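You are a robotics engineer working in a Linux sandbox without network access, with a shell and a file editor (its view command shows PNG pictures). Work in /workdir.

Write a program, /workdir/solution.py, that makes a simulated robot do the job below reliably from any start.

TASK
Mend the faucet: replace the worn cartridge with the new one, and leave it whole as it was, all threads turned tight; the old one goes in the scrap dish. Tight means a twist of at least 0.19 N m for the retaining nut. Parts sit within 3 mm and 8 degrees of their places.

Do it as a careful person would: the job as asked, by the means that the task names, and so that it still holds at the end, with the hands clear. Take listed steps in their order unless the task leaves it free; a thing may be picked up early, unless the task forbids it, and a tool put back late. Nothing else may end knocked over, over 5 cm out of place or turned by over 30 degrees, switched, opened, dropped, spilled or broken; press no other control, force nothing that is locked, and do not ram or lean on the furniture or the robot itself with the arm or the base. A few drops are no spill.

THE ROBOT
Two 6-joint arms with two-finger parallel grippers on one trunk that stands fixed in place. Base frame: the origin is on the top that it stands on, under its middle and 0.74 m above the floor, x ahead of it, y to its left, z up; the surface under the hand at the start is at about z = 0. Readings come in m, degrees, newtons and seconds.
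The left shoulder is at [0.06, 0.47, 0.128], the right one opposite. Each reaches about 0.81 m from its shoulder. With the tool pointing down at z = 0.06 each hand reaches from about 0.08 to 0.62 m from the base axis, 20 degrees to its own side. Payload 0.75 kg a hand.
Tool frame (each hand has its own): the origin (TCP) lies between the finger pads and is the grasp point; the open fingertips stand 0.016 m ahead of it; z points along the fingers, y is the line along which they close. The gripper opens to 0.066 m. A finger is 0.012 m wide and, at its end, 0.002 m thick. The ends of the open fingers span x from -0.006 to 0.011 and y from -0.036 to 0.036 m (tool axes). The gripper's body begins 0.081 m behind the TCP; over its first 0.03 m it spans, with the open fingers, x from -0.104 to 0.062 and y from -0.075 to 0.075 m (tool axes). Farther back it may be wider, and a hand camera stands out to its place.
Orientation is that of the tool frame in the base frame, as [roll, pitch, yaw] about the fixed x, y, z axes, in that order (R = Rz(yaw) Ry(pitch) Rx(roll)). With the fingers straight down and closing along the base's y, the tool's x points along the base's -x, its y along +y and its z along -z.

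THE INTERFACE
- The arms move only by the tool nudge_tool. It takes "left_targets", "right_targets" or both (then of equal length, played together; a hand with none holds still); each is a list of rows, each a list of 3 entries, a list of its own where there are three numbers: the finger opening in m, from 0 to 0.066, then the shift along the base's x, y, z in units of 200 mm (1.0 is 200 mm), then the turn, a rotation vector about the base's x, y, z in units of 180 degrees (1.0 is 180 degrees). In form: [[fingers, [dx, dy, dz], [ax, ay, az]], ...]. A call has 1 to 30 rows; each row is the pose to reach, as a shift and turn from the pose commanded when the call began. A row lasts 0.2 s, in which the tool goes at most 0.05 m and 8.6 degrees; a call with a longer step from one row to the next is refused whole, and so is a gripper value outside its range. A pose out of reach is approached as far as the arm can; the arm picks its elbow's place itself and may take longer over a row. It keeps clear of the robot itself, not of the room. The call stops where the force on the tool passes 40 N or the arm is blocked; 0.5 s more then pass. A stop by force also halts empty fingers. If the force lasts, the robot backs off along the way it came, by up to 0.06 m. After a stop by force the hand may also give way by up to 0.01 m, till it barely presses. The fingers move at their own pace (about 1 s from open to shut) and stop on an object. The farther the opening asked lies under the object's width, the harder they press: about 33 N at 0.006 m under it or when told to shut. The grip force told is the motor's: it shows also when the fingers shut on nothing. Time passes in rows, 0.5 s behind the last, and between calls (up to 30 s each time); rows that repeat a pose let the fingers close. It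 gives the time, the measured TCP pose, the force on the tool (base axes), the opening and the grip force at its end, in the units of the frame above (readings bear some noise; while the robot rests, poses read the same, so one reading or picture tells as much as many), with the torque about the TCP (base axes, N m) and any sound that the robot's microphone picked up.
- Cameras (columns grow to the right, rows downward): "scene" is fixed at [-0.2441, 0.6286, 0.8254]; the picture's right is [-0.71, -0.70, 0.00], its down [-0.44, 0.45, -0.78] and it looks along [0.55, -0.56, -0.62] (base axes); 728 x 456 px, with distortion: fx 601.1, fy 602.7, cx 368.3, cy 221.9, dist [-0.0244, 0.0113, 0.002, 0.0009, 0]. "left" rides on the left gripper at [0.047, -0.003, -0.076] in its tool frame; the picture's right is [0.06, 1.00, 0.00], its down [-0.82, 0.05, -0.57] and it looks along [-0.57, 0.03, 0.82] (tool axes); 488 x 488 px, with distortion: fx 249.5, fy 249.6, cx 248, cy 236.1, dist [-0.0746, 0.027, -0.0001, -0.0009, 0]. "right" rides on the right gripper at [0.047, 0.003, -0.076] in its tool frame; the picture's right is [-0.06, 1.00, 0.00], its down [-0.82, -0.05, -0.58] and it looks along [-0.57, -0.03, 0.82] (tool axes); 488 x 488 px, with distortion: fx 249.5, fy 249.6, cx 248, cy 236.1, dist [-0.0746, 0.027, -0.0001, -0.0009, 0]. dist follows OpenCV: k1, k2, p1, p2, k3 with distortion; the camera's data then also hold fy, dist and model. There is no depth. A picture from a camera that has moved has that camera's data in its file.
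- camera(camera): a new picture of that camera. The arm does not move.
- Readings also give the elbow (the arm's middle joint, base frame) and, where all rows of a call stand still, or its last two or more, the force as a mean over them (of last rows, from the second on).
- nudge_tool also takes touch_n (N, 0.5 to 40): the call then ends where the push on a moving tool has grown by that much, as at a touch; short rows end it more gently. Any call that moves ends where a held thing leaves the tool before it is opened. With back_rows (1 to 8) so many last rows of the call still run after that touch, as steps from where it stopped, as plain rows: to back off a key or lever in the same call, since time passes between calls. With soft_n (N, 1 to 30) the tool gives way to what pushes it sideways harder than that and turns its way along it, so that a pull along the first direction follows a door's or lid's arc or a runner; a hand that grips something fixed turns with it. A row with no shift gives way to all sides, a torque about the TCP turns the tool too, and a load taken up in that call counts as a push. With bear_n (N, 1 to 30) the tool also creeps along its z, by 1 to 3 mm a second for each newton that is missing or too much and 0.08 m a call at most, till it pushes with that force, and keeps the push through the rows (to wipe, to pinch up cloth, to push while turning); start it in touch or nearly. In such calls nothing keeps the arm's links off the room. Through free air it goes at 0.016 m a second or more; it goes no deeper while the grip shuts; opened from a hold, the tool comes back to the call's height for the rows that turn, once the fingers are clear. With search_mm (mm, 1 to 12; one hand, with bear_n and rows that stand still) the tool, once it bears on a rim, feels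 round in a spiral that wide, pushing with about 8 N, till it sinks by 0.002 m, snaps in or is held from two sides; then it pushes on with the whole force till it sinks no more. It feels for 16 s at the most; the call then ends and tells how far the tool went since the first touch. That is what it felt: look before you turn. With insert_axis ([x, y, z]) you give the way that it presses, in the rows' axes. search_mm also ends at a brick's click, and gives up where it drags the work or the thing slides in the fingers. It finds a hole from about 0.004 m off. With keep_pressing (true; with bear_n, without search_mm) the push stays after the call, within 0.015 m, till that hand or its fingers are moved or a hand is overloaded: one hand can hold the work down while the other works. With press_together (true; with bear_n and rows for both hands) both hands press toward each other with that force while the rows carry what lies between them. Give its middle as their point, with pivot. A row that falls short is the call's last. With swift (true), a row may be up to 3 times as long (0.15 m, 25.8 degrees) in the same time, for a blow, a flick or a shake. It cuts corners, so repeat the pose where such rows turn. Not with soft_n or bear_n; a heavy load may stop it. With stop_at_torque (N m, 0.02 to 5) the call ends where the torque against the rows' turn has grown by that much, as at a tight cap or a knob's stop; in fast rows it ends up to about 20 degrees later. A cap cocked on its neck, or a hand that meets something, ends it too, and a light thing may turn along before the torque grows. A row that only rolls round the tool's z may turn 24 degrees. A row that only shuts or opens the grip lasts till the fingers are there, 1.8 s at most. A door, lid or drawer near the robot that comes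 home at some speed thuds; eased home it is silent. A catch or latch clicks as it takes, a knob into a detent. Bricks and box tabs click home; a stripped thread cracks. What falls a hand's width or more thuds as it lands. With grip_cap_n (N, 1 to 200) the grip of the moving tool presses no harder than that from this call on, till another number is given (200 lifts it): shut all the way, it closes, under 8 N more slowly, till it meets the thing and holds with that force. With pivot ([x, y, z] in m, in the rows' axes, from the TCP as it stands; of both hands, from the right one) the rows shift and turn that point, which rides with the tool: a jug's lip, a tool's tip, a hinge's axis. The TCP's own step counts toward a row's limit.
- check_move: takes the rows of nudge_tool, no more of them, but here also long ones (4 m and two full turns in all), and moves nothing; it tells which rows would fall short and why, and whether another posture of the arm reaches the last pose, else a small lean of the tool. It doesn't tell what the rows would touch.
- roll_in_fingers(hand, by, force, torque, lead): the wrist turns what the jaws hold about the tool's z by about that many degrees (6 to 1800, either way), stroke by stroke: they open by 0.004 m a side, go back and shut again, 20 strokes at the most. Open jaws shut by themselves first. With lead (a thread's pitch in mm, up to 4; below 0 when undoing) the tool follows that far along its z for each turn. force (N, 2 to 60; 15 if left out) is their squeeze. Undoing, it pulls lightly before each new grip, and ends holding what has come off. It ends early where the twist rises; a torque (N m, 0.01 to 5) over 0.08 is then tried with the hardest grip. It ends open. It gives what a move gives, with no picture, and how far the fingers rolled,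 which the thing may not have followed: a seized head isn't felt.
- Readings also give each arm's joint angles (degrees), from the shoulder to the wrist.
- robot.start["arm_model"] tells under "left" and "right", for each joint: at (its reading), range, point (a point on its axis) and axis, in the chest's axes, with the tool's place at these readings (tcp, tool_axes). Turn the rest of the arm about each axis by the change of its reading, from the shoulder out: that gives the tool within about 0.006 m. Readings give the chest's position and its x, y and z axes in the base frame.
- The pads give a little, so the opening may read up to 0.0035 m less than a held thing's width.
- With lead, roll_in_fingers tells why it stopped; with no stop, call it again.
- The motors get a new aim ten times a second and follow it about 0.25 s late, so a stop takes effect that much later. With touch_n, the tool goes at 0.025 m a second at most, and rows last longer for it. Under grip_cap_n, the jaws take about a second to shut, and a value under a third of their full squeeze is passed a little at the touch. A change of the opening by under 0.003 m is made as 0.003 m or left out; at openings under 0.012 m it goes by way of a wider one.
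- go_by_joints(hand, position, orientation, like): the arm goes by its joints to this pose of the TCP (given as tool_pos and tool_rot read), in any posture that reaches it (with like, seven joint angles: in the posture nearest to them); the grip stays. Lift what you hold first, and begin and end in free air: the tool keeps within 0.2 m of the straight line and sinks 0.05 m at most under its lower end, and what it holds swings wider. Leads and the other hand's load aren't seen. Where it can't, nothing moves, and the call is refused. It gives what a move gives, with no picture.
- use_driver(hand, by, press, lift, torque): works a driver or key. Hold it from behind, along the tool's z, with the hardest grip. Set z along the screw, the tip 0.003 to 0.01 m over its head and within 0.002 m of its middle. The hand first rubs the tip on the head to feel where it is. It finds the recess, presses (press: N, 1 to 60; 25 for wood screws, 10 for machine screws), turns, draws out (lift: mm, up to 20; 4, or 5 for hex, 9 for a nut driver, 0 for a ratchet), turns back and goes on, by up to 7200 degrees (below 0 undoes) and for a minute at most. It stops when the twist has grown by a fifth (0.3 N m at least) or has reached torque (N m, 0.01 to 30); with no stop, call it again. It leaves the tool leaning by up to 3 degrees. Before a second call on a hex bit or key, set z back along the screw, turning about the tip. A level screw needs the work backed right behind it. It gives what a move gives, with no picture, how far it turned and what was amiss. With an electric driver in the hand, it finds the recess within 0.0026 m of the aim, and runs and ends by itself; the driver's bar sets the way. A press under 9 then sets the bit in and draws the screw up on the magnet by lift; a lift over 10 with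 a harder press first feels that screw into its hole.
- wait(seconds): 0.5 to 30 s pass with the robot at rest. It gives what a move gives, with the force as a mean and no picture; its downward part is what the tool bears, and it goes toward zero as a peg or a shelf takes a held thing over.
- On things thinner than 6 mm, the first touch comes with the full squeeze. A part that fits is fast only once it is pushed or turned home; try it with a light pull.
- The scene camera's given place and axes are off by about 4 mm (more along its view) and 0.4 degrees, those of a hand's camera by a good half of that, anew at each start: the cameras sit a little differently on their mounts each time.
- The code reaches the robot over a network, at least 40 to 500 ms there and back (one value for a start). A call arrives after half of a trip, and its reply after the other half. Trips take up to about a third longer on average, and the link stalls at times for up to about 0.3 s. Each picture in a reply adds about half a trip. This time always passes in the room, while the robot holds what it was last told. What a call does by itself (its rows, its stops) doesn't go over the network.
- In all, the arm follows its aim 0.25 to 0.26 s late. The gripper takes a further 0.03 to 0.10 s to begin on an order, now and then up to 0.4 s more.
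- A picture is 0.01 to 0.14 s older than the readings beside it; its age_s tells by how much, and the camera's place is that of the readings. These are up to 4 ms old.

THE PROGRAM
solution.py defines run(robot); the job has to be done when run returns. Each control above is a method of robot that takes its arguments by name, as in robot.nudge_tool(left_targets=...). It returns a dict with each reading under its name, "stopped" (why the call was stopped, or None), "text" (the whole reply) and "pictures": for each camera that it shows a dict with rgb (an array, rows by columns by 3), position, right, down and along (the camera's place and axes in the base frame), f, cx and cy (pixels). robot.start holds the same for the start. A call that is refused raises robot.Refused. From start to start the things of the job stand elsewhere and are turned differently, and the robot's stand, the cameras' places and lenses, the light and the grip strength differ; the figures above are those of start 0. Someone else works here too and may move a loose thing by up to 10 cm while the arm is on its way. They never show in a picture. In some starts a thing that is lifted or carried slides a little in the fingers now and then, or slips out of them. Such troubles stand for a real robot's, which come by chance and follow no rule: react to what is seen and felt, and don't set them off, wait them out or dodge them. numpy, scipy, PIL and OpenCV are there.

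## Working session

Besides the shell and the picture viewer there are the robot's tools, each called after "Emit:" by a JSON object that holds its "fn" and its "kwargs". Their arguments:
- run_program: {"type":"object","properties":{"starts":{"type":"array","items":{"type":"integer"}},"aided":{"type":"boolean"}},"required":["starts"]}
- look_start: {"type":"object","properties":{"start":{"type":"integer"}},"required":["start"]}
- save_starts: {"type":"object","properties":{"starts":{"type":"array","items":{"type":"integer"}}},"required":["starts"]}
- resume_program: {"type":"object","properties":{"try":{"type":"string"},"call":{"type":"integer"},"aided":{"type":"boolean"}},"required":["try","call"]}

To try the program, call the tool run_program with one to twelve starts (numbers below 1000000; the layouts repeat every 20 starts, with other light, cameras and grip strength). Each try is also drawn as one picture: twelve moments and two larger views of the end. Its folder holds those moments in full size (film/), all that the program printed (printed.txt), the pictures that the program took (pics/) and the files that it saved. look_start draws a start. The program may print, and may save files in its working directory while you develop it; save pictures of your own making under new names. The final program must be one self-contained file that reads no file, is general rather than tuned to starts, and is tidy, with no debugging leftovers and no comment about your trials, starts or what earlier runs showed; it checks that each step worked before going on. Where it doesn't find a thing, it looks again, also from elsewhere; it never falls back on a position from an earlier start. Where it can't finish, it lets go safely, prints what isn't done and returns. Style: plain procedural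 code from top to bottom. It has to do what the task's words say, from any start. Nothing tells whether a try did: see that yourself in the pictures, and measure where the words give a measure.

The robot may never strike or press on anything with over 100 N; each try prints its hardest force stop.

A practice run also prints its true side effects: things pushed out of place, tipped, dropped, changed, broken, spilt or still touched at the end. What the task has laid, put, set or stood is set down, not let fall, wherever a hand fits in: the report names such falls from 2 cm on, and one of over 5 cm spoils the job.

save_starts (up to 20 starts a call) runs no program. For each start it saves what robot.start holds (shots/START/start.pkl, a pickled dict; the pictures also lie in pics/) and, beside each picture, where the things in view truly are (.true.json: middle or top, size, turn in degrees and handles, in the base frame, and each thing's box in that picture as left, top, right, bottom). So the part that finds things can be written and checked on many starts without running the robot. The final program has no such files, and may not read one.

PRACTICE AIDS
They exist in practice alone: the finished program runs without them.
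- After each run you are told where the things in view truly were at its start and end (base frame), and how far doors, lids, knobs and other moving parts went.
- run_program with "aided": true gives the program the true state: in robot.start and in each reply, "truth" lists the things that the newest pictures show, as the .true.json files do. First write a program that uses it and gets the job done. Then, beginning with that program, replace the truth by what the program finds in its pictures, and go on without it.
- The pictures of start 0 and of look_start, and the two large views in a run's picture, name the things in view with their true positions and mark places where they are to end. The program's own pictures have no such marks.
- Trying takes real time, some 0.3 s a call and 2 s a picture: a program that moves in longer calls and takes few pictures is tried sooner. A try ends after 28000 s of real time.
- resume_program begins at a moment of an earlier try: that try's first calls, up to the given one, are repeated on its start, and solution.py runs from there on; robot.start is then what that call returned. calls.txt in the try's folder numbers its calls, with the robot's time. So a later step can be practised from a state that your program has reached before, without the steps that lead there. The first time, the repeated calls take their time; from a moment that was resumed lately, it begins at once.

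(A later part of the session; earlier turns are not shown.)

```bash
cd /workdir; cat dev/src/10_base.py dev/src/20_vision.py
```

```text
"""Replaces the faucet's worn cartridge with the new one.

Each hand first calibrates its arm from its own pictures. The right hand takes the faucet apart
and puts it together again; the left one brings the new cartridge into the right one's reach.
Things are found by matching their edges in the hand cameras' pictures. Lengths are in metres.
"""
import cv2
import numpy as np
from scipy.optimize import least_squares
from scipy.spatial.transform import Rotation

UP = np.array([0.0, 0.0, 1.0])
JOINTS = [0, 1, 3, 4, 5, 6]                              # the readings that belong to real joints
BAND = np.radians([0.30, 0.48, 0.45, 0.09, 0.12, 0.28])  # how far friction lets each joint trail
GIVE = np.radians([0.30, 0.24, 0.24, 0.0, 0.0, 0.0])     # how far each joint yields to one N m
WRIST = 0.2                                              # from the TCP back to the wrist
REACH = 0.59                                             # from the shoulder to the wrist, at most
ELBOW = 0.085                                            # how far the upper arm may lean toward a side wall
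OPEN = 0.066


# ---------------------------------------------------------------- poses: (rotation matrix, place)

def turn(vector):
    return cv2.Rodrigues(np.asarray(vector, float))[0]


def turn_between(new, old):
    return Rotation.from_matrix(new @ old.T).as_rotvec()


def yawed(yaw):
    return turn(UP * np.radians(yaw))


def yaw_of(rot):
    return np.degrees(np.arctan2(rot[1, 0], rot[0, 0]))


def tilt_of(rot):
    return np.degrees(np.arccos(np.clip(rot[2, 2], -1, 1)))


def down(yaw, lean=0.0):
    """Fingers down, the camera looking toward yaw; lean swings the fingers that way."""
    return yawed(yaw) @ turn([0, -np.radians(lean), 0]) @ np.diag([-1.0, 1.0, -1.0])


def chain(outer, inner):
    return outer[0] @ inner[0], outer[1] + outer[0] @ inner[1]


def undo(pose):
    return pose[0].T, -pose[0].T @ pose[1]


def raised(pose, height):
    return pose[0], pose[1] + UP * height


def square_up(matrix):
    u, _, v = np.linalg.svd(matrix)
    return u @ v


# ---------------------------------------------------------------- the arm's geometry

def read_pose(reply, hand):
    rot = Rotation.from_euler("xyz", reply[hand + "_tool_rot"], degrees=True).as_matrix()
    return rot, np.array(reply[hand + "_tool_pos"], float)


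def camera_pose(picture):
    axes = np.array([picture["right"], picture["down"], picture["along"]]).T
    return square_up(axes), np.array(picture["position"], float)


def make_arm(robot, hand):
    """All that is known of one arm and of what it has seen, in its own calibrated frame."""
    start = robot.start
    model, chest = start["arm_model"][hand], np.array(start["chest position"])
    axes = np.array(model["axis"])[JOINTS]
    arm = dict(robot=robot, hand=hand, axes=axes / np.linalg.norm(axes, axis=1, keepdims=True),
               points=np.array(model["point"])[JOINTS] + chest, at=np.radians(model["at"])[JOINTS],
               limits=np.radians(model["range"])[JOINTS], tcp=np.array(model["tcp"]) + chest,
               tool=square_up(np.array(model["tool_axes"]).T),
               camera=chain(undo(read_pose(start, hand)), camera_pose(start["pictures"][hand])),
               offset=np.zeros(6), mount=np.zeros(6), sag=np.zeros(6), table=0.0,
               opening=OPEN, push=0.0, held=None, stack={}, things={})
    note(arm, start)
    arm["aim"] = arm["q"] + sag(arm, arm["q"])
    return arm


def forward(arm, q):
    """The tool's pose at these joint angles, and the Jacobian."""
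    rot, pos, axes, points = np.eye(3), np.zeros(3), [], []
    for axis, point, angle in zip(arm["axes"], arm["points"], q - arm["at"]):
        axes.append(rot @ axis)
        points.append(rot @ point + pos)
        rot = rot @ turn(axis * angle)
        pos = points[-1] - rot @ point
    tcp = rot @ arm["tcp"] + pos
    return rot @ arm["tool"], tcp, np.vstack([np.cross(axes, tcp - np.array(points)).T, np.array(axes).T])


def inverse(arm, pose, q):
    """Joint angles near q that give the pose, or None."""
    for _ in range(60):
        rot, pos, jacobian = forward(arm, q)
        miss = np.r_[pose[1] - pos, turn_between(pose[0], rot)]
        if np.abs(miss).max() < 1e-6:
            return q
        step = np.linalg.solve(jacobian.T @ jacobian + 1e-6 * np.eye(6), jacobian.T @ miss)
        q = q + step / max(1.0, np.abs(step).max() / 0.4)
    return None


def stretch(arm, rot, pos):
    """The wrist's distance from the shoulder."""
    return np.linalg.norm(pos - WRIST * rot[..., 2] - arm["points"][1], axis=-1)


def posture(arm, rot, pos):
    """Roughly, the shoulder's two angles and the elbow's angle at a tool pose."""
    way, length = pos - WRIST * rot[:, 2] - arm["points"][1], stretch(arm, rot, pos)
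    bend = np.arccos(min(length / 0.606, 1))
    return np.arctan2(way[1], way[0]) * arm["axes"][0][2], np.arccos(way[2] / length) - bend - 0.18, 2 * bend + 0.19


def elbow_out(q):
    """How far the upper arm leans out beside the shoulder."""
    return -0.306 * np.sin(q[0]) * np.sin(q[1])


def within_reach(arm, pose):
    """The pose, with the fingers leaning outward if it is too far off or bends the wrist too much, and inward if it is too near."""
    rot, pos = pose
    side = np.cross(pos - arm["points"][0], UP) / np.hypot(*(pos - arm["points"][0])[:2])
    for _ in range(60):
        q = posture(arm, rot, pos)
        forearm = turn(arm["axes"][0] * q[0]) @ [np.sin(q[1] + q[2]), 0, np.cos(q[1] + q[2])]
        lean = int(stretch(arm, rot, pos) > REACH + 0.005 or forearm @ rot[:, 2] < -0.37) - int(q[1] < 0 and elbow_out(q) > ELBOW)
        if not lean:
            break
        rot = turn(side * 0.015 * lean) @ rot
    return rot, pos


def in_range(arm, q, margin):
    return q is not None and (abs(q - arm["offset"] - arm["limits"].mean(1)) < np.ptp(arm["limits"], axis=1) / 2 - margin).all()


def solve(arm, pose):
    """The true joint angles for a pose, with the elbow up and the wrist bent down, or None."""
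    q = np.r_[posture(arm, *pose), 0.0, 0.0, 0.0]
    rot, _, jacobian = forward(arm, q)
    (x, y, z), axes = rot.T @ pose[0][:, 2], rot.T @ jacobian[3:]
    q[3:5] = np.arctan2(y * axes[1, 4], x * axes[1, 4]) * axes[2, 3], np.arctan2(np.hypot(x, y), z)
    q[5] = np.radians(yaw_of(forward(arm, q)[0].T @ pose[0])) * axes[2, 5]
    q = inverse(arm, pose, q)
    return q if in_range(arm, q, 0.15) and q[4] > 0.25 else None


def note(arm, reply):
    """Keeps a reply; the pose in it is read more finely than the joints."""
    q = np.radians(reply[arm["hand"] + "_joint angles"])[JOINTS]
    exact = inverse(arm, read_pose(reply, arm["hand"]), q)
    arm["reply"], arm["q"] = reply, q if exact is None else exact
    return reply


def reading(arm, name):
    return arm["reply"][arm["hand"] + "_" + name]


def joints(arm):
    return arm["q"] + arm["offset"]


def tool(arm):
    return forward(arm, joints(arm))[:2]


# ---------------------------------------------------------------- moving

def sag(arm, q):
    """How far the command has to lead the joints to bear the arm's weight."""
    reach = np.hypot(*(forward(arm, q)[1] - arm["points"][0])[:2])
    return arm["sag"] + np.radians([0, -0.65 - 3.5 * (reach - 0.33), -0.45, 0, 0, 0])


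def play(arm, path, free=True, push=0.0, hold=0, **options):
    """Runs through true joint angles, each led by its friction, pushing down with push newtons.

    In free air, what the joints still miss corrects the sag. Tells whether the path was run whole;
    a stop that wasn't asked for is a mishap, and so is the loss of what the hand holds.
    """
    if not all(in_range(arm, q, 0.06) for q in path):
        raise RuntimeError("a place is out of the %s arm's reach" % arm["hand"])
    for first in range(0, len(path), 27):
        part = [q - arm["offset"] for q in path[first:first + 27]]
        start, (rot0, pos0, jacobian), rows = arm["q"], forward(arm, arm["aim"]), []
        leads = BAND * np.clip(np.gradient([start] + part, axis=0)[1:] * len(part) / np.radians(0.1), -1, 1)
        for q, lead, force in zip(part, leads, np.linspace(arm["push"], push, len(part) + 1)[1:]):
            aim = q + sag(arm, q) + lead - GIVE * jacobian[2] * force
            rot, pos, _ = forward(arm, aim)
            rows.append(np.r_[(pos - pos0) / 0.2, turn_between(rot, rot0) / np.pi])
        lead_in = int(max(np.linalg.norm(rows[0][:3]) / 0.23, np.linalg.norm(rows[0][3:]) / 0.045))
        rows = [rows[0] * (i + 1) / (lead_in + 1) for i in range(lead_in)] + rows + rows[-1:] * hold
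        targets = [[arm["opening"], row[:3].tolist(), row[3:].tolist()] for row in rows]
        stop = note(arm, arm["robot"].nudge_tool(**{arm["hand"] + "_targets": targets}, **options))["stopped"]
        arm["aim"], arm["push"] = (arm["q"], 0.0) if stop else (aim, push)
        if arm["held"] and reading(arm, "width") < arm["width"] - 0.003:
            raise RuntimeError("the %s slipped in the fingers" % arm["held"])
        if stop and not options:
            raise RuntimeError("the %s arm was stopped (%s)" % (arm["hand"], stop))
        if stop:
            return False
        if free:
            went, slack = arm["q"] - start, aim - arm["q"] - sag(arm, arm["q"])
            slid = (went * lead > 0) & (abs(went) > np.radians(0.15))
            change = np.where(slid, 0.4 * (slack - lead), 0.7 * (slack - np.clip(slack, -BAND, BAND)))
            arm["sag"] = arm["sag"] + np.clip(change, -0.015, 0.015)
    return True


def move(arm, pose, step=0.02, free=True):
    """Moves the tool along a straight line, step metres a row."""
    rot0, pos0 = tool(arm)
    spin = turn_between(pose[0], rot0)
    count = int(max(np.linalg.norm(pose[1] - pos0) / step, np.linalg.norm(spin) / np.radians(6))) + 1
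    path = [joints(arm)]
    while len(path) <= count and path[-1] is not None:
        part = len(path) / count
        path.append(inverse(arm, within_reach(arm, (turn(spin * part) @ rot0, pos0 + (pose[1] - pos0) * part)), path[-1]))
    play(arm, path[1:], free)


def sweep(arm, start, end):
    """Evenly spaced joint angles from start to end, near enough to each other for rows."""
    poses = [forward(arm, q) for q in np.linspace(start, end, 9)]
    pace = max(max(np.linalg.norm(b[1] - a[1]) / 0.03, np.linalg.norm(turn_between(b[0], a[0])) / np.radians(7))
               for a, b in zip(poses, poses[1:]))
    return list(np.linspace(start, end, int(8 * pace) + 2)[1:])


def settle(arm, pose, within=0.0008):
    """Works the tool onto a nearby pose; joints that would only stick are left alone."""
    weight = np.array([1, 1, 0.5, 0.05, 0.05, 0.05])
    for _ in range(5):
        q = joints(arm)
        rot, pos, jacobian = forward(arm, q)
        miss = np.r_[pose[1] - pos, turn_between(pose[0], rot)]
        if np.linalg.norm(miss[:2]) < within and abs(miss[2]) < 2 * within and np.linalg.norm(miss[3:]) < 20 * within:
            return
        if np.linalg.norm(miss[:3]) > 0.012:
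            raise RuntimeError("something is in the %s hand's way" % arm["hand"])
        loose = abs(np.linalg.solve(jacobian, miss)) > np.radians([0.2, 0.3, 0.35, 0, 0, 0.4])
        q[loose] += np.linalg.lstsq(jacobian[:, loose] * weight[:, None], miss * weight, rcond=None)[0]
        play(arm, [q], hold=1)


def fingers(arm, opening):
    """Opens or shuts the fingers and tells their width."""
    arm["opening"] = opening
    note(arm, arm["robot"].nudge_tool(**{arm["hand"] + "_targets": [[opening, [0, 0, 0], [0, 0, 0]]] * 3}))
    return reading(arm, "width")


# ---------------------------------------------------------------- pictures and calibration

def look(arm):
    picture = arm["robot"].camera(camera=arm["hand"])["pictures"][arm["hand"]]
    exact = inverse(arm, chain(camera_pose(picture), undo(arm["camera"])), arm["q"])
    view = dict(rgb=picture["rgb"], q=arm["q"] if exact is None else exact,
                dist=np.array(picture.get("dist", np.zeros(5)), float),
                lens=np.array([[picture["f"], 0, picture["cx"]], [0, picture.get("fy", picture["f"]), picture["cy"]], [0, 0, 1]]))
    view["rot"], view["pos"] = true_camera(arm, view["q"])
    return view


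def true_camera(arm, q):
    rot, pos = arm["camera"]
    return chain(forward(arm, q + arm["offset"]), (rot @ turn(arm["mount"][:3]), pos + arm["mount"][3:]))


def project(view, points):
    local = (points - view["pos"]) @ view["rot"]
    k1, k2, p1, p2, k3 = view["dist"]
    depth = np.maximum(local[..., 2], 1e-3)
    x, y = local[..., 0] / depth, local[..., 1] / depth
    r = np.minimum(x * x + y * y, 3.0)
    gain = 1 + r * (k1 + r * (k2 + r * k3))
    flat = np.stack([x * gain + 2 * p1 * x * y + p2 * (r + 2 * x * x), y * gain + 2 * p2 * x * y + p1 * (r + 2 * y * y)], -1)
    return flat * view["lens"].diagonal()[:2] + view["lens"][:2, 2]


def camera_rays(view, pixels):
    pixels = np.asarray(pixels, float).reshape(-1, 1, 2)
    flat = cv2.undistortPointsIter(pixels, view["lens"], view["dist"], None, None, (3, 20, 1e-8)).reshape(-1, 2)
    rays = np.c_[flat, np.ones(len(flat))]
    return rays / np.linalg.norm(rays, axis=1, keepdims=True)


def match_views(views):
    """Pairs of rays that show the same spot: first view, second view, first ray, second ray."""
    bright = np.median([view["rgb"].max(2) for view in views], 0)
    no_fingers = cv2.erode((bright > 0.45 * np.percentile(bright, 75)).astype(np.uint8), np.ones((9, 9)))
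    sift = cv2.SIFT_create(2000, contrastThreshold=0.01, enable_precise_upscale=True)
    found, pairs = [], []
    for view in views:
        spots, codes = sift.detectAndCompute(cv2.cvtColor(view["rgb"], cv2.COLOR_RGB2GRAY), no_fingers)
        found.append((camera_rays(view, [spot.pt for spot in spots]), np.sqrt(codes / codes.sum(1, keepdims=True))))
    for i, (rays_a, codes_a) in enumerate(found):
        for j, (rays_b, codes_b) in enumerate(found[:i]):
            gap = np.sqrt(np.maximum(2 - 2 * codes_a @ codes_b.T, 0))
            best, two = gap.argmin(1), np.partition(gap, 1, axis=1)
            a = np.flatnonzero((two[:, 0] < 0.75 * two[:, 1]) & (gap.argmin(0)[best] == np.arange(len(best))))
            pairs.append(np.c_[np.full(len(a), i), np.full(len(a), j), rays_a[a], rays_b[best[a]]])
    pairs = np.vstack(pairs)
    return pairs[:, 0].astype(int), pairs[:, 1].astype(int), pairs[:, 2:5], pairs[:, 5:]


def calibrate(arm, views):
    """Fits the joints' offsets, the camera's mount and the table's height to overlapping views."""
    first, second, rays_a, rays_b = match_views(views)

    def misses(x):
        arm["offset"], arm["mount"], arm["table"] = np.r_[0, x[:5]], x[5:11], x[11]
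        rot, pos = map(np.array, zip(*[true_camera(arm, view["q"]) for view in views]))
        a, b = np.einsum("nij,nj->ni", rot[first], rays_a), np.einsum("nij,nj->ni", rot[second], rays_b)
        base = pos[second] - pos[first]
        plane_a, plane_b = np.cross(base, a), np.cross(base, b)
        across = (plane_a * b).sum(1) / np.sqrt((plane_a ** 2).sum(1) + (plane_b ** 2).sum(1))
        spot = pos[first] + a * (x[11] - pos[first, 2:]) / np.minimum(a[:, 2:], -0.05) - pos[second]
        along = (np.cross(b, spot) * plane_b).sum(1) / np.linalg.norm(spot, axis=1) / np.linalg.norm(plane_b, axis=1)
        return 250 * across, 180 * along, np.maximum(a[:, 2], b[:, 2]) < -0.5

    spread = np.r_[np.radians([0.7, 0.7, 4, 0.7, 4, 0.25, 0.25, 0.25]), 0.002, 0.002, 0.002, 0.01]
    x = np.zeros(12)
    for scale, flat in [(4, 0), (2, 0), (1, 0), (0.5, 0), (0.4, 4), (0.4, 2), (0.4, 1), (0.3, 0.6), (0.3, 0.4), (0.3, 0.4)]:
        across, along, steep = misses(x)
        weight = 1 / (1 + (across / scale) ** 2 / 4)
        on_table = steep * weight / (1 + (along / flat) ** 2 / 4) / flat if flat else 0 * weight

        def cost(y):
            across, along, _ = misses(y * spread)
            return np.r_[across * weight / scale / 2, along * on_table / 2, y]

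        x = least_squares(cost, x / spread, max_nfev=4).x * spread
    across, along, steep = misses(x)
    for view in views:
        view["rot"], view["pos"] = true_camera(arm, view["q"])
    return int((abs(across) < 0.7).sum()), int((steep & (abs(across) < 0.7) & (abs(along) < 0.8)).sum())


# ---------------------------------------------------------------- finding things by their edges

def circle(radius, z, count=48):
    """Samples of an edge, in each row a point, the edge's direction and how far it lies aside as a round side's outline."""
    a = np.arange(count) * 2 * np.pi / count
    return np.c_[radius * np.cos(a), radius * np.sin(a), np.full(count, z), -np.sin(a), np.cos(a), 0 * a, 0 * a]


def stroke(start, end, count=6, aside=0.0):
    way = np.subtract(end, start)
    return np.c_[start + np.outer((np.arange(count) + 0.5) / count, way), np.tile([*way / np.linalg.norm(way), aside], (count, 1))]


def outline(radius, foot, top, count):
    return np.vstack([stroke([0, 0, foot], [0, 0, top], count, side * radius) for side in (1, -1)])


def rectangle(x, y, z, count=6):
    corners = np.array([[x, y, z], [-x, y, z], [-x, -y, z], [x, -y, z]])
    return np.vstack([stroke(corners[i - 1], corners[i], count) for i in range(4)])


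def shifted(model, x, y, z):
    return model + [x, y, z, 0, 0, 0, 0]


def edges(view, blur):
    """Edge strength against its surroundings, as a vector of twice the edge's angle."""
    if blur not in view:
        image = cv2.GaussianBlur(np.sqrt(view["rgb"].astype(np.float32) + 6), (0, 0), blur)
        gx, gy = cv2.Sobel(image, -1, 1, 0), cv2.Sobel(image, -1, 0, 1)
        twice = np.dstack([(gy * gy - gx * gx).sum(2), -2 * (gx * gy).sum(2)])
        strength = np.sqrt(np.linalg.norm(twice, axis=2)) + 1e-6
        view[blur] = twice / (strength * (cv2.GaussianBlur(strength, (0, 0), 2 * blur + 1) + 1.0 / blur))[..., None]
    return view[blur]


def agreement(views, model, rots, places, blur):
    """How well the model's edges lie on the pictures' edges, for many poses at once."""
    middles = model[:, :3] @ np.swapaxes(rots, -1, -2) + places[:, None]
    points, ways, total = middles, model[:, 3:6] @ np.swapaxes(rots, -1, -2), 0
    for view in views:
        if model[:, 6].any():
            aside = np.cross(ways, middles - view["pos"])
            points = middles + aside * model[:, 6:] / np.linalg.norm(aside, axis=2, keepdims=True)
        pixels = project(view, points)
        dx, dy = np.moveaxis(project(view, points + 0.0005 * ways) - pixels, -1, 0)
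        seen = cv2.remap(edges(view, blur), pixels.astype(np.float32), None, cv2.INTER_LINEAR)
        total = total + ((seen[..., 0] * (dx * dx - dy * dy) + seen[..., 1] * 2 * dx * dy) / (dx * dx + dy * dy + 1e-9)).mean(1)
    return total / len(views)


def fit(views, model, pose, spread, axes=np.eye(3)):
    """The best pose near the given one, and its score. spread: the likely shift along and turn about the axes."""
    rng = np.random.default_rng(0)
    mean, shape = np.zeros(6), np.eye(6)
    for blur in (2.0, 2.0, 1.2, 1.2, 0.7, 0.7, 0.7, 0.7):
        draws = mean + rng.normal(size=(300, 6)) @ shape
        steps = draws * spread
        rots = Rotation.from_rotvec(steps[:, 3:] @ axes.T).as_matrix() @ pose[0]
        places = pose[1] + steps[:, :3] @ axes.T
        scores = agreement(views, model, rots, places, blur)
        best = np.argsort(0.004 * (draws ** 2 * (np.array(spread) > 0)).sum(1) - scores)[:20]
        mean, shape = draws[best].mean(0), 1.2 * np.linalg.cholesky(np.cov(draws[best].T) + 1e-4 * np.eye(6)).T
    return (rots[best[0]], places[best[0]]), scores[best[0]]


def grid(middle, half, step):
    across = np.arange(-half, half + step / 2, step)
    return np.array([[x, y, 0] for x in across for y in across]) + middle


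def scan(views, model, places, step, yaws, tilt=0, loose=False):
    """The best pose with this tilt among these places and yaws, and its score; if loose, any height and tilt near them."""
    rots = [yawed(yaw) @ turn([0, np.radians(tilt), 0]) for yaw in yaws]
    scores = np.array([np.concatenate([agreement(views, model, rot, some, 400 * step)
                                       for some in np.array_split(places, len(places) // 1000 + 1)]) for rot in rots])
    spread, found = [step / 2, step / 2, step * loose, 0.1 * loose, 0.1 * loose, np.radians(np.ptp(yaws[:2])) / 2], []
    for _ in range(4):
        i, j = np.unravel_index(scores.argmax(), scores.shape)
        found.append(fit(views, model, (rots[i], places[j]), spread))
        scores[max(i - 1, 0):i + 2, np.linalg.norm(places - places[j], axis=1) < 2.5 * step] = -1
    return max(found, key=lambda pair: pair[1])
```

```bash
cd /workdir; cat dev/src/25_things.py dev/src/30_travel.py dev/src/35_seeing.py
```

```text
# ---------------------------------------------------------------- the things, each from the middle of its foot

# The faucet's parts from the bottom up, and the height at which each one sits.
SEATS = {"cartridge": 0.105, "ring": 0.145, "nut": 0.123, "shroud": 0.126, "handle": 0.169}
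THREAD = 0.0046      # how much higher the nut sits on the start of its thread
BLOCK = 0.0305       # the height of the block that the faucet stands on
DISH = 0.004         # the height of the dish's floor
SOCKET = np.vstack([circle(0.0215, 0.128), circle(0.018, 0.128)])
NECK = np.vstack([circle(0.012, 0.0596, 32), rectangle(0.0057, 0.0037, 0.0843)])
EDGES = {
    "faucet": shifted(rectangle(0.1193, 0.0644, BLOCK, 12), -0.05, 0, 0),
    "dish": rectangle(0.0637, 0.0535, 0.027, 10),
    "card": np.vstack([stroke([-0.2115, y, z], [0.2115, y, z], 14) for y, z in [(-0.097, 0), (0.047, 0.265)]]
                      + [stroke([x, -0.097, 0], [x, 0.047, 0.265], 10) for x in (-0.2115, 0.2115)]),
    "cartridge": np.vstack([circle(0.0175, 0.0402), circle(0.0122, 0.041, 24), NECK]),
    "ring": np.vstack([circle(0.0194, 0.008), circle(0.0125, 0.0075, 32)]),
    "nut": np.vstack([circle(0.0255, 0.0325), circle(0.0127, 0.032, 32)]),
    "shroud": np.vstack([circle(0.0295, 0.033), circle(0.0135, 0.032, 32)]),
    "handle": np.vstack([circle(0.013, 0.028), circle(0.0158, 0.0245, 16),
                         stroke([-0.0725, 0.008, 0.0358], [-0.0725, -0.008, 0.0358])]
                        + [stroke([-0.02, y, 0.0268], [-0.0725, y, 0.0358], 14) for y in (0.008, -0.008)]
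                        + [shifted(circle(0.002, 0.0282, 8), 0, y, 0) for y in (0.00295, -0.00295)])}

# The edges of parts that lean, lie or stand on their heads, by their tilt.
LEANING = -28
WHOLE_CARTRIDGE = np.vstack([circle(0.0175, 0, 16), circle(0.0175, 0.04, 24), circle(0.012, 0.0596, 16), outline(0.0175, 0, 0.04, 16),
                             outline(0.012, 0.041, 0.0596, 8), outline(0.0055, 0.062, 0.084, 8)])
TILTED = {
    **{(name, tilt): EDGES[name] for name in SEATS for tilt in (0, LEANING)},
    ("cartridge", LEANING): WHOLE_CARTRIDGE,
    ("cartridge", 90): WHOLE_CARTRIDGE,
    ("nut", 90): np.vstack([circle(0.025, 0, 32), circle(0.025, 0.0325, 32), outline(0.025, 0, 0.0325, 16)]),
    ("nut", 180): np.vstack([circle(0.0255, 0), circle(0.0222, 0, 32), circle(0.0127, 0.031, 24)]),
    ("shroud", 90): np.vstack([circle(0.0295, 0, 32), circle(0.0295, 0.033, 32), outline(0.0295, 0, 0.033, 16)]),
    ("shroud", 180): np.vstack([circle(0.029, 0), circle(0.0135, 0.032, 32)])}

FIXED = ("table", "robot", "side walls")

# The room that things take, as upright rounded boxes: x, y, half length, half width, rounding, top.
BOXES = {
    "table": [[0, 0, 1, 1, 0, 0]],
    "robot": [[0, 0, 0, 0, 0.03, 1], [0, 0, 0, 0, 0.06, 0.1], [0.06, 0.47, 0, 0, 0.1, 0.15], [0.06, -0.47, 0, 0, 0.1, 0.15]],
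    "side walls": [[0, -0.7, 1, 0.1, 0, 1], [0, 0.7, 1, 0.1, 0, 1]],
    "wall behind the card": [[0.51, 0, 0.4, 1, 0, 1]],
    "faucet": [[-0.05, 0, 0.12, 0.065, 0, BLOCK], [0, 0, 0, 0, 0.027, 0.129], [-0.08, 0, 0.06, 0, 0.012, 0.125]],
    "dish": [[0.063 * s, 0, 0, 0.055, 0.003, 0.028] for s in (1, -1)] + [[0, 0.053 * s, 0.065, 0, 0.003, 0.028] for s in (1, -1)],
    "card": [[0, 0.012 * i, 0.212, 0.097 - 0.012 * i, 0, 0.0442 * (i + 1)] for i in range(6)],
    "scrap": [[0, 0, 0, 0, 0.03, 0.09]],
    "spare": [[0, 0, 0, 0, 0.021, 0.084]],
    "cartridge": [[0, 0, 0, 0, 0.021, 0.04], [0, 0, 0, 0, 0.012, 0.084]],
    "ring": [[0, 0, 0, 0, 0.02, 0.008]],
    "nut": [[0, 0, 0, 0, 0.026, 0.033]],
    "shroud": [[0, 0, 0, 0, 0.03, 0.034]],
    "handle": [[0, 0, 0, 0, 0.016, 0.028], [-0.035, 0, 0, 0, 0.016, 0.034], [-0.062, 0, 0, 0, 0.016, 0.039]]}

# The room that half a hand takes, as balls in the tool frame: x, y, z, radius, share of the opening in y.
BALLS = np.array([[0.002, 0.003, 0.008, 0.009, 0.5], [0, 0.008, -0.015, 0.018, 0.5], [0, 0.012, -0.045, 0.028, 0.5],
                  [0, 0.055, -0.083, 0.025, 0], [0, 0, -0.085, 0.03, 0], [0.047, 0, -0.08, 0.016, 0],
                  [-0.06, 0, -0.12, 0.03, 0], [-0.098, 0, -0.11, 0.03, 0], [0, 0, -0.13, 0.045, 0], [0, 0, -0.19, 0.045, 0]])

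# The tool's leans against a part, the handiest first, and the tilt at which each one can put the part down.
LEANS = {35: 0, 55: 0, 0: 0, -35: 0, 75: 90, -75: -90, 90: 90, -90: -90, 110: 90, -110: -90, -125: -90, 145: 90,
         180: 180, 160: 180, -160: 180}
ANY_WAY = [180, 150, 210, 120, 240, 90, 270, 60, 300, 30, 330, 0]
PADS = 0.006         # how far ahead of the TCP the pads hold a part


def grips(height, opening, width, yaws=ANY_WAY, leans=None):
    """Ways to take a part at a height on its axis: the tool's pose in its frame, the fingers' opening, their width when shut."""
    return [dict(pose=(down(yaw, lean), UP * height - PADS * down(yaw, lean)[:, 2]), lean=lean, straight=not leans,
                 opening=opening, width=width) for lean in leans or [0] for yaw in yaws]


# Straight grips are for taking parts off and putting them on, slanted ones for fetching them and standing them up.
STRAIGHT = {"handle": grips(0.014, 0.055, 0.0278, [180, 0]), "shroud": grips(0.017, OPEN, 0.0572), "nut": grips(0.017, OPEN, 0.0496),
            "ring": grips(0.0118, 0.06, 0.038), "cartridge": grips(0.074, 0.04, 0.007, [180, 0])}
SLANTED = {"handle": grips(0.014, 0.055, 0.0278, [180, 0], LEANS), "shroud": grips(0.017, OPEN, 0.0572, leans=LEANS),
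           "nut": grips(0.017, OPEN, 0.0496, leans=LEANS), "ring": grips(0.0118, 0.06, 0.038, leans=LEANS),
           "cartridge": grips(0.057, 0.055, 0.0226, leans=LEANS) + grips(0.009, 0.06, 0.034, leans=[75, -75, 90, -90, 110, -110])}


def edges_of(name, pose):
    tilts = [tilt for part, tilt in TILTED if part == name]
    return TILTED[name, min(tilts, key=lambda tilt: abs(abs(tilt) - tilt_of(pose[0])))] if tilts else EDGES[name]


def upright(pose):
    return tilt_of(pose[0]) < 10


def foot_height(name, tilt):
    """How high the middle of a tilted part's foot is over what the part rests on."""
    radius, height = {"cartridge": (0.0175, 0)}.get(name, BOXES[name][0][4:])
    return radius * abs(np.sin(np.radians(tilt))) + height * max(-np.cos(np.radians(tilt)), 0)


def in_dish(arm, places):
    rot, pos = arm["things"]["dish"]
    return (abs((places - pos) @ rot)[..., :2] < [0.06, 0.05]).all(-1)


def ground(arm, places):
    """How high over the table a part rests at these places."""
    rot, pos = arm["things"]["faucet"]
    return BLOCK * (abs((places - pos) @ rot + [0.05, 0, 0])[..., :2] < [0.12, 0.065]).all(-1) + DISH * in_dish(arm, places)


def off_axis(arm, place):
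    """How far a place is from the faucet's axis."""
    return np.linalg.norm((place - arm["things"]["faucet"][1])[:2])


def seat(arm, name):
    """Where a part sits on the faucet, or is to be put on it."""
    return raised(arm["things"]["faucet"], arm["stack"].get(name, SEATS[name] + THREAD * (name == "nut")))


def pose_of(arm, name):
    return seat(arm, name) if name in arm["stack"] else arm["things"][name]


def faucet_top(arm):
    """The edges that show on top of the faucet as it now stands: those of the topmost part, and all."""
    if not arm["stack"]:
        return SOCKET, SOCKET
    name, height = list(arm["stack"].items())[-1]
    own = shifted(EDGES[name], 0, 0, height)
    return own, own if name in ("cartridge", "handle") else np.vstack([own, shifted(NECK, 0, 0, SEATS["cartridge"])])


def top_of(arm, name):
    """How high a thing reaches; for the faucet, with the parts that are on it."""
    own = pose_of(arm, name)[1][2] + max(box[5] for box in BOXES[name])
    return max([own] + [top_of(arm, part) for part in arm["stack"] if name == "faucet"])


# ---------------------------------------------------------------- keeping clear

MARGIN = 0.02        # the gap that is kept where there is room for it
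TIGHT = -0.005       # the least gap there may be; the balls are by that much bigger than the hand


def clearance(arm, poses, skip=(), floor=-1.0, opening=None):
    """For each tool pose, the least gap from the forearm, the hand and its load to what is taller than floor and isn't in skip."""
    half = BALLS[:, :3] + np.outer(BALLS[:, 4], [0, max(arm["opening"] if opening is None else opening, reading(arm, "width")), 0])
    points, balls, discs = np.vstack([half, half * [1, -1, 1]]), np.tile(BALLS[:, 3], (len(poses), 2)), np.zeros(2 * len(half))
    rots, places = map(np.array, zip(*poses))
    if arm["held"]:
        rot, pos = arm["in hand"]
        rims = np.array([[x, y, z, radius] for x, y, _, _, radius, top in BOXES[arm["held"]] for z in (0, top)])
        dips = np.outer(np.linalg.norm((rots @ rot)[:, :2, 2], axis=1), rims[:, 3])
        points, balls, discs = np.vstack([points, rims[:, :3] @ rot.T + pos]), np.c_[balls, dips], np.r_[discs, rims[:, 3]]
    wrists, half_way = places - WRIST * rots[..., 2], np.minimum(stretch(arm, rots, places) / 2, 0.3)
    elbows = (wrists + arm["points"][1]) / 2 + np.outer(np.sqrt(0.303 ** 2 - half_way ** 2), UP)
    points = np.hstack([points @ np.swapaxes(rots, 1, 2) + places[:, None], np.linspace(wrists, elbows, 7, axis=1)[:, 1:5]])
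    balls, discs = np.pad(balls, [(0, 0), (0, 4)], constant_values=0.028), np.pad(discs, (0, 4))
    least = np.ones(len(poses))
    for name in {*arm["things"], *arm["stack"]} - set(skip):
        rot, pos = pose_of(arm, name)
        local = (points - pos) @ rot
        for x, y, length, width, rounding, top in BOXES[name]:
            if top > floor:
                aside = np.linalg.norm(np.maximum(abs(local[..., :2] - [x, y]) - [length, width], 0), axis=2) - rounding - discs
                beyond = np.maximum(local[..., 2] - top, -local[..., 2] * (name in SEATS))
                least = np.minimum(least, (np.hypot(np.maximum(aside, 0), np.maximum(beyond, 0)) - balls).min(1))
    return least


def room(arm, pose, skip=(), floor=-1.0, opening=None):
    """The least gap at a tool pose; -1 where the arm can't take the pose."""
    gap = min(clearance(arm, [pose], skip, floor, opening)[0], 2 * (ELBOW - elbow_out(posture(arm, *pose))))
    q = solve(arm, pose) if gap > TIGHT and stretch(arm, *pose) < REACH else None
    return -1.0 if q is None else min(gap, 0.05 * (np.pi - abs(q[5])))


def route(arm, pose):
    """The lowest safe way across to over a pose, as the tool pose to rise to and joint angles, or None."""
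    here, plans = tool(arm), []
    for height in max(here[1][2], pose[1][2]) + np.arange(0, 0.3, 0.015):
        over_here, over_there = [within_reach(arm, (rot, np.r_[pos[:2], height])) for rot, pos in (here, pose)]
        start, end = inverse(arm, over_here, joints(arm)), solve(arm, over_there)
        if height > 0.36 or start is None or end is None:
            break
        for corner in ((start + end) / 2, np.r_[start[:5], end[5]], np.r_[end[:5], start[5]]):
            path = sweep(arm, start, corner) + sweep(arm, corner, end)
            gap = clearance(arm, [forward(arm, q)[:2] for q in [start] + path]).min()
            plans.append((min(gap, 3 * (ELBOW + 0.009 - max(map(elbow_out, path))), MARGIN), -len(plans), over_here, path))
        if max(plans)[0] == MARGIN:
            break
    if plans and max(plans)[0] > min(0.003, clearance(arm, [here], floor=0.5)[0] - 0.003):
        return max(plans)[2:]


def travel(arm, pose):
    """Takes the tool to a pose: straight up, across, and straight down; by way of an open place if there is no direct way."""
    stops = (own_side(arm, 0.3, y, z, 30, 0) for z in (0.16, 0.22, 0.28) for y in (-0.25, -0.4))
    detours = ([stop] for stop in stops if room(arm, stop) > MARGIN and route(arm, stop)
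               and route(dict(arm, q=solve(arm, stop) - arm["offset"]), pose))
    for goal in ([] if route(arm, pose) else next(detours, [])) + [pose]:
        over_here, path = route(arm, goal) or (None, None)
        if not path:
            raise RuntimeError("the %s hand finds no free way" % arm["hand"])
        if over_here[1][2] > tool(arm)[1][2] + 0.004:
            move(arm, over_here)
        play(arm, path)
        if over_here[1][2] > goal[1][2] + 0.004:
            move(arm, goal)


def roomiest(options, gap, enough, what):
    """The first option whose gap is enough, or else the one with the widest gap."""
    best, widest = None, TIGHT
    for option in options:
        width = gap(option)
        if width > widest:
            best, widest = option, width
        if width >= enough:
            break
    if best is None:
        raise RuntimeError("there is no room " + what)
    return best


def bearing(arm, pos):
    """The direction from the shoulder to a place."""
    return np.degrees(np.arctan2(*(pos - arm["points"][0])[1::-1]))


def own_side(arm, x, y, z, yaw, lean):
    """A pose given for the right hand, mirrored if it is the left one's."""
    side = -np.sign(arm["points"][0][1])
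    return down(side * yaw, lean), np.array([x, side * y, z])


# ---------------------------------------------------------------- keeping track of the things

HOME = (0.30, -0.42, 0.28, 0, 0)
SURVEY = [(0.28, -0.38, 0.27, -30, -10), (0.26, -0.27, 0.27, 20, 0), (0.30, -0.18, 0.27, 0, 0),
          (0.27, -0.06, 0.26, 10, 10), (0.18, -0.06, 0.26, 60, -10), (0.19, -0.14, 0.26, 90, 10),
          (0.30, -0.10, 0.26, 140, -10), (0.34, -0.27, 0.25, 100, -15), (0.30, -0.31, 0.16, 50, 0),
          (0.26, -0.33, 0.15, -10, -5)]

# How each thing is searched for: the grid's step, the turns from its last yaw, and the score that counts as seen.
SEARCH = {"faucet": (0.008, np.arange(-180, 180, 6), 0.35), "dish": (0.008, np.arange(-90, 90, 10), 0.4),
          "card": (0.01, np.arange(-30, 31, 3), 0.25), "cartridge": (0.003, np.arange(-75, 90, 30), 0.42),
          "ring": (0.004, np.zeros(1), 0.5), "nut": (0.004, np.zeros(1), 0.5), "shroud": (0.004, np.zeros(1), 0.5),
          "handle": (0.004, np.arange(-180, 180, 8), 0.45)}


def swing(arm, pose):
    """Goes by the joints to a pose, high over everything."""
    play(arm, sweep(arm, joints(arm), solve(arm, pose)))


def survey(arm):
    """Looks over the arm's half of the table and calibrates the arm on what it sees."""
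    views = []
    for place in SURVEY:
        swing(arm, own_side(arm, *place))
        views.append(look(arm))
    if calibrate(arm, views)[0] < 100:
        raise RuntimeError("the %s camera sees too little to calibrate its arm" % arm["hand"])
    for name in FIXED:
        arm["things"][name] = np.eye(3), UP * arm["table"]
    return views


def spot(arm, views, name, near, half, yaw=-90):
    """The likeliest pose of an upright thing that the views show around a place."""
    step, turns, _ = SEARCH[name]
    model = np.vstack([EDGES[name][::2], faucet_top(arm)[1][::6]]) if name == "faucet" else EDGES[name][::2]
    return scan(views, model, grid([near[0], near[1], arm["table"]], half, step), step, yaw + turns)[0]


def spot_loose(arm, views, name, near, half):
    """The likeliest pose and score of a part that may stand, lean or lie anywhere around a place, or hang on the faucet."""
    step, turns, _ = SEARCH[name]
    places, found = grid([near[0], near[1], arm["table"]], half, step), []
    places = places[abs(places[:, 0] - 0.26) < 0.32]
    places[:, 2] += ground(arm, places)
    for other in arm["things"].keys() & {*SEATS, "scrap", "spare"} - {name}:
        places = places[np.linalg.norm(places - arm["things"][other][1], axis=1) > 0.025]
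    on_faucet = [grid(seat(arm, name)[1] + UP * height, 0.016, step) for height in np.arange(-step, 0.04, step)]
    for tilt in [tilt for part, tilt in TILTED if part == name]:
        feet = np.vstack([places + UP * foot_height(name, tilt)] + on_faucet * int(tilt < 90 and off_axis(arm, near) < 1.5 * half))
        pose, score = scan(views, TILTED[name, tilt][::2], feet, step, np.arange(0, 360, 10) if tilt % 180 else turns, tilt, tilt == LEANING)
        if tilt != LEANING or 14 < tilt_of(pose[0]) < 50:
            found.append((pose, score * (0.85 if tilt == LEANING else 1)))
    return max(found, key=lambda pair: pair[1])


def sight(arm, name, views, spread):
    """Corrects a thing's pose from close views, its height too if there are several; tells whether it is there."""
    pose = arm["things"][name]
    own = model = edges_of(name, pose)
    twist, enough = np.radians(np.ptp(SEARCH[name][1][:2])) / 2 * spread / 0.004, SEARCH[name][2]
    if name == "faucet":
        pose = fit(views, model, pose, [spread, spread, 0, 0, 0, 5 * spread])[0][0], pose[1]
        (own, model), twist = faucet_top(arm), 0
    elif not upright(pose):
        twist, enough, spread = 20 * spread, 0.35, spread + 0.002
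    pose, _ = fit(views, model, pose, [spread, spread, spread * (len(views) > 1), 0, 0, twist])
    there = agreement(views, own, pose[0], pose[1][None], 0.7)[0] >= enough
    if there:
        arm["things"][name] = pose
    return there


def look_from(arm, viewpoints):
    """A view from each viewpoint, which is a list of poses: from the first of them that the hand can get to."""
    views = [look(arm)]
    for poses in viewpoints:
        pose = next((pose for pose in poses if room(arm, pose) > MARGIN and route(arm, pose)), None)
        if pose:
            travel(arm, pose)
            views.append(look(arm))
    return views[1:] or views


def best_views(views, place):
    """The three views that show a place nearest to their middle, over the fingers."""
    return sorted(views, key=lambda view: np.linalg.norm(project(view, place) - view["lens"][:2, 2] * [1, 0.75]))[:3]


def search(arm, name, wide):
    """Looks for a thing that isn't at its place: from several sides around it, or over the arm's half of the table."""
    (rot, place), middle = pose_of(arm, name), np.array([0.3, 0.4 * arm["points"][0][1], 0.0])
    if wide:
        views = look_from(arm, [[own_side(arm, *viewpoint)] for viewpoint in SURVEY[:8]])
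    else:
        views = look_from(arm, [[within_reach(arm, (down(yaw), (place + share * (middle - place)) * [1, 1, 0] + yawed(yaw) @ [-0.05, 0, 0.28]))
                                 for share in np.arange(0, 1.1, 0.2)] for yaw in bearing(arm, place) + np.array([70, -10, -100])])
    if name not in SEATS:
        arm["things"][name] = spot(arm, views, name, *((middle, 0.4) if wide else (place, 0.16)), yaw_of(rot))
        return
    if off_axis(arm, place) < 0.08:
        faucet = arm["things"]["faucet"]
        arm["things"]["faucet"] = spot(arm, views, "faucet", faucet[1], 0.04, yaw_of(faucet[0]))
    if wide:
        tiles = [tile for tile in grid(middle, 0.32, 0.16) if tile[0] < 0.6]
        pose, score = max((spot_loose(arm, best_views(views, tile), name, tile, 0.08) for tile in tiles), key=lambda pair: pair[1])
    else:
        pose, score = spot_loose(arm, views, name, place, 0.16)
    if score < 0.55 and not wide:
        return search(arm, name, wide=True)
    if upright(pose) and off_axis(arm, pose[1]) < 0.004 and abs(pose[1][2] - seat(arm, name)[1][2]) < 0.01:
        arm["stack"][name] = seat(arm, name)[1][2] - arm["things"]["faucet"][1][2]
        arm["things"].pop(name, None)
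    else:
        arm["stack"].pop(name, None)
        arm["things"][name] = pose


def visit(arm, name, viewpoint):
    """Goes to the pose that viewpoint() gives and finds the thing from there, searching where it has moved."""
    for searches in range(3):
        if searches:
            search(arm, name, wide=searches > 1)
        travel(arm, viewpoint())
        view = look(arm)
        if sight(arm, name, [view], 0.004):
            return view
    raise RuntimeError("the %s isn't found" % name)
```

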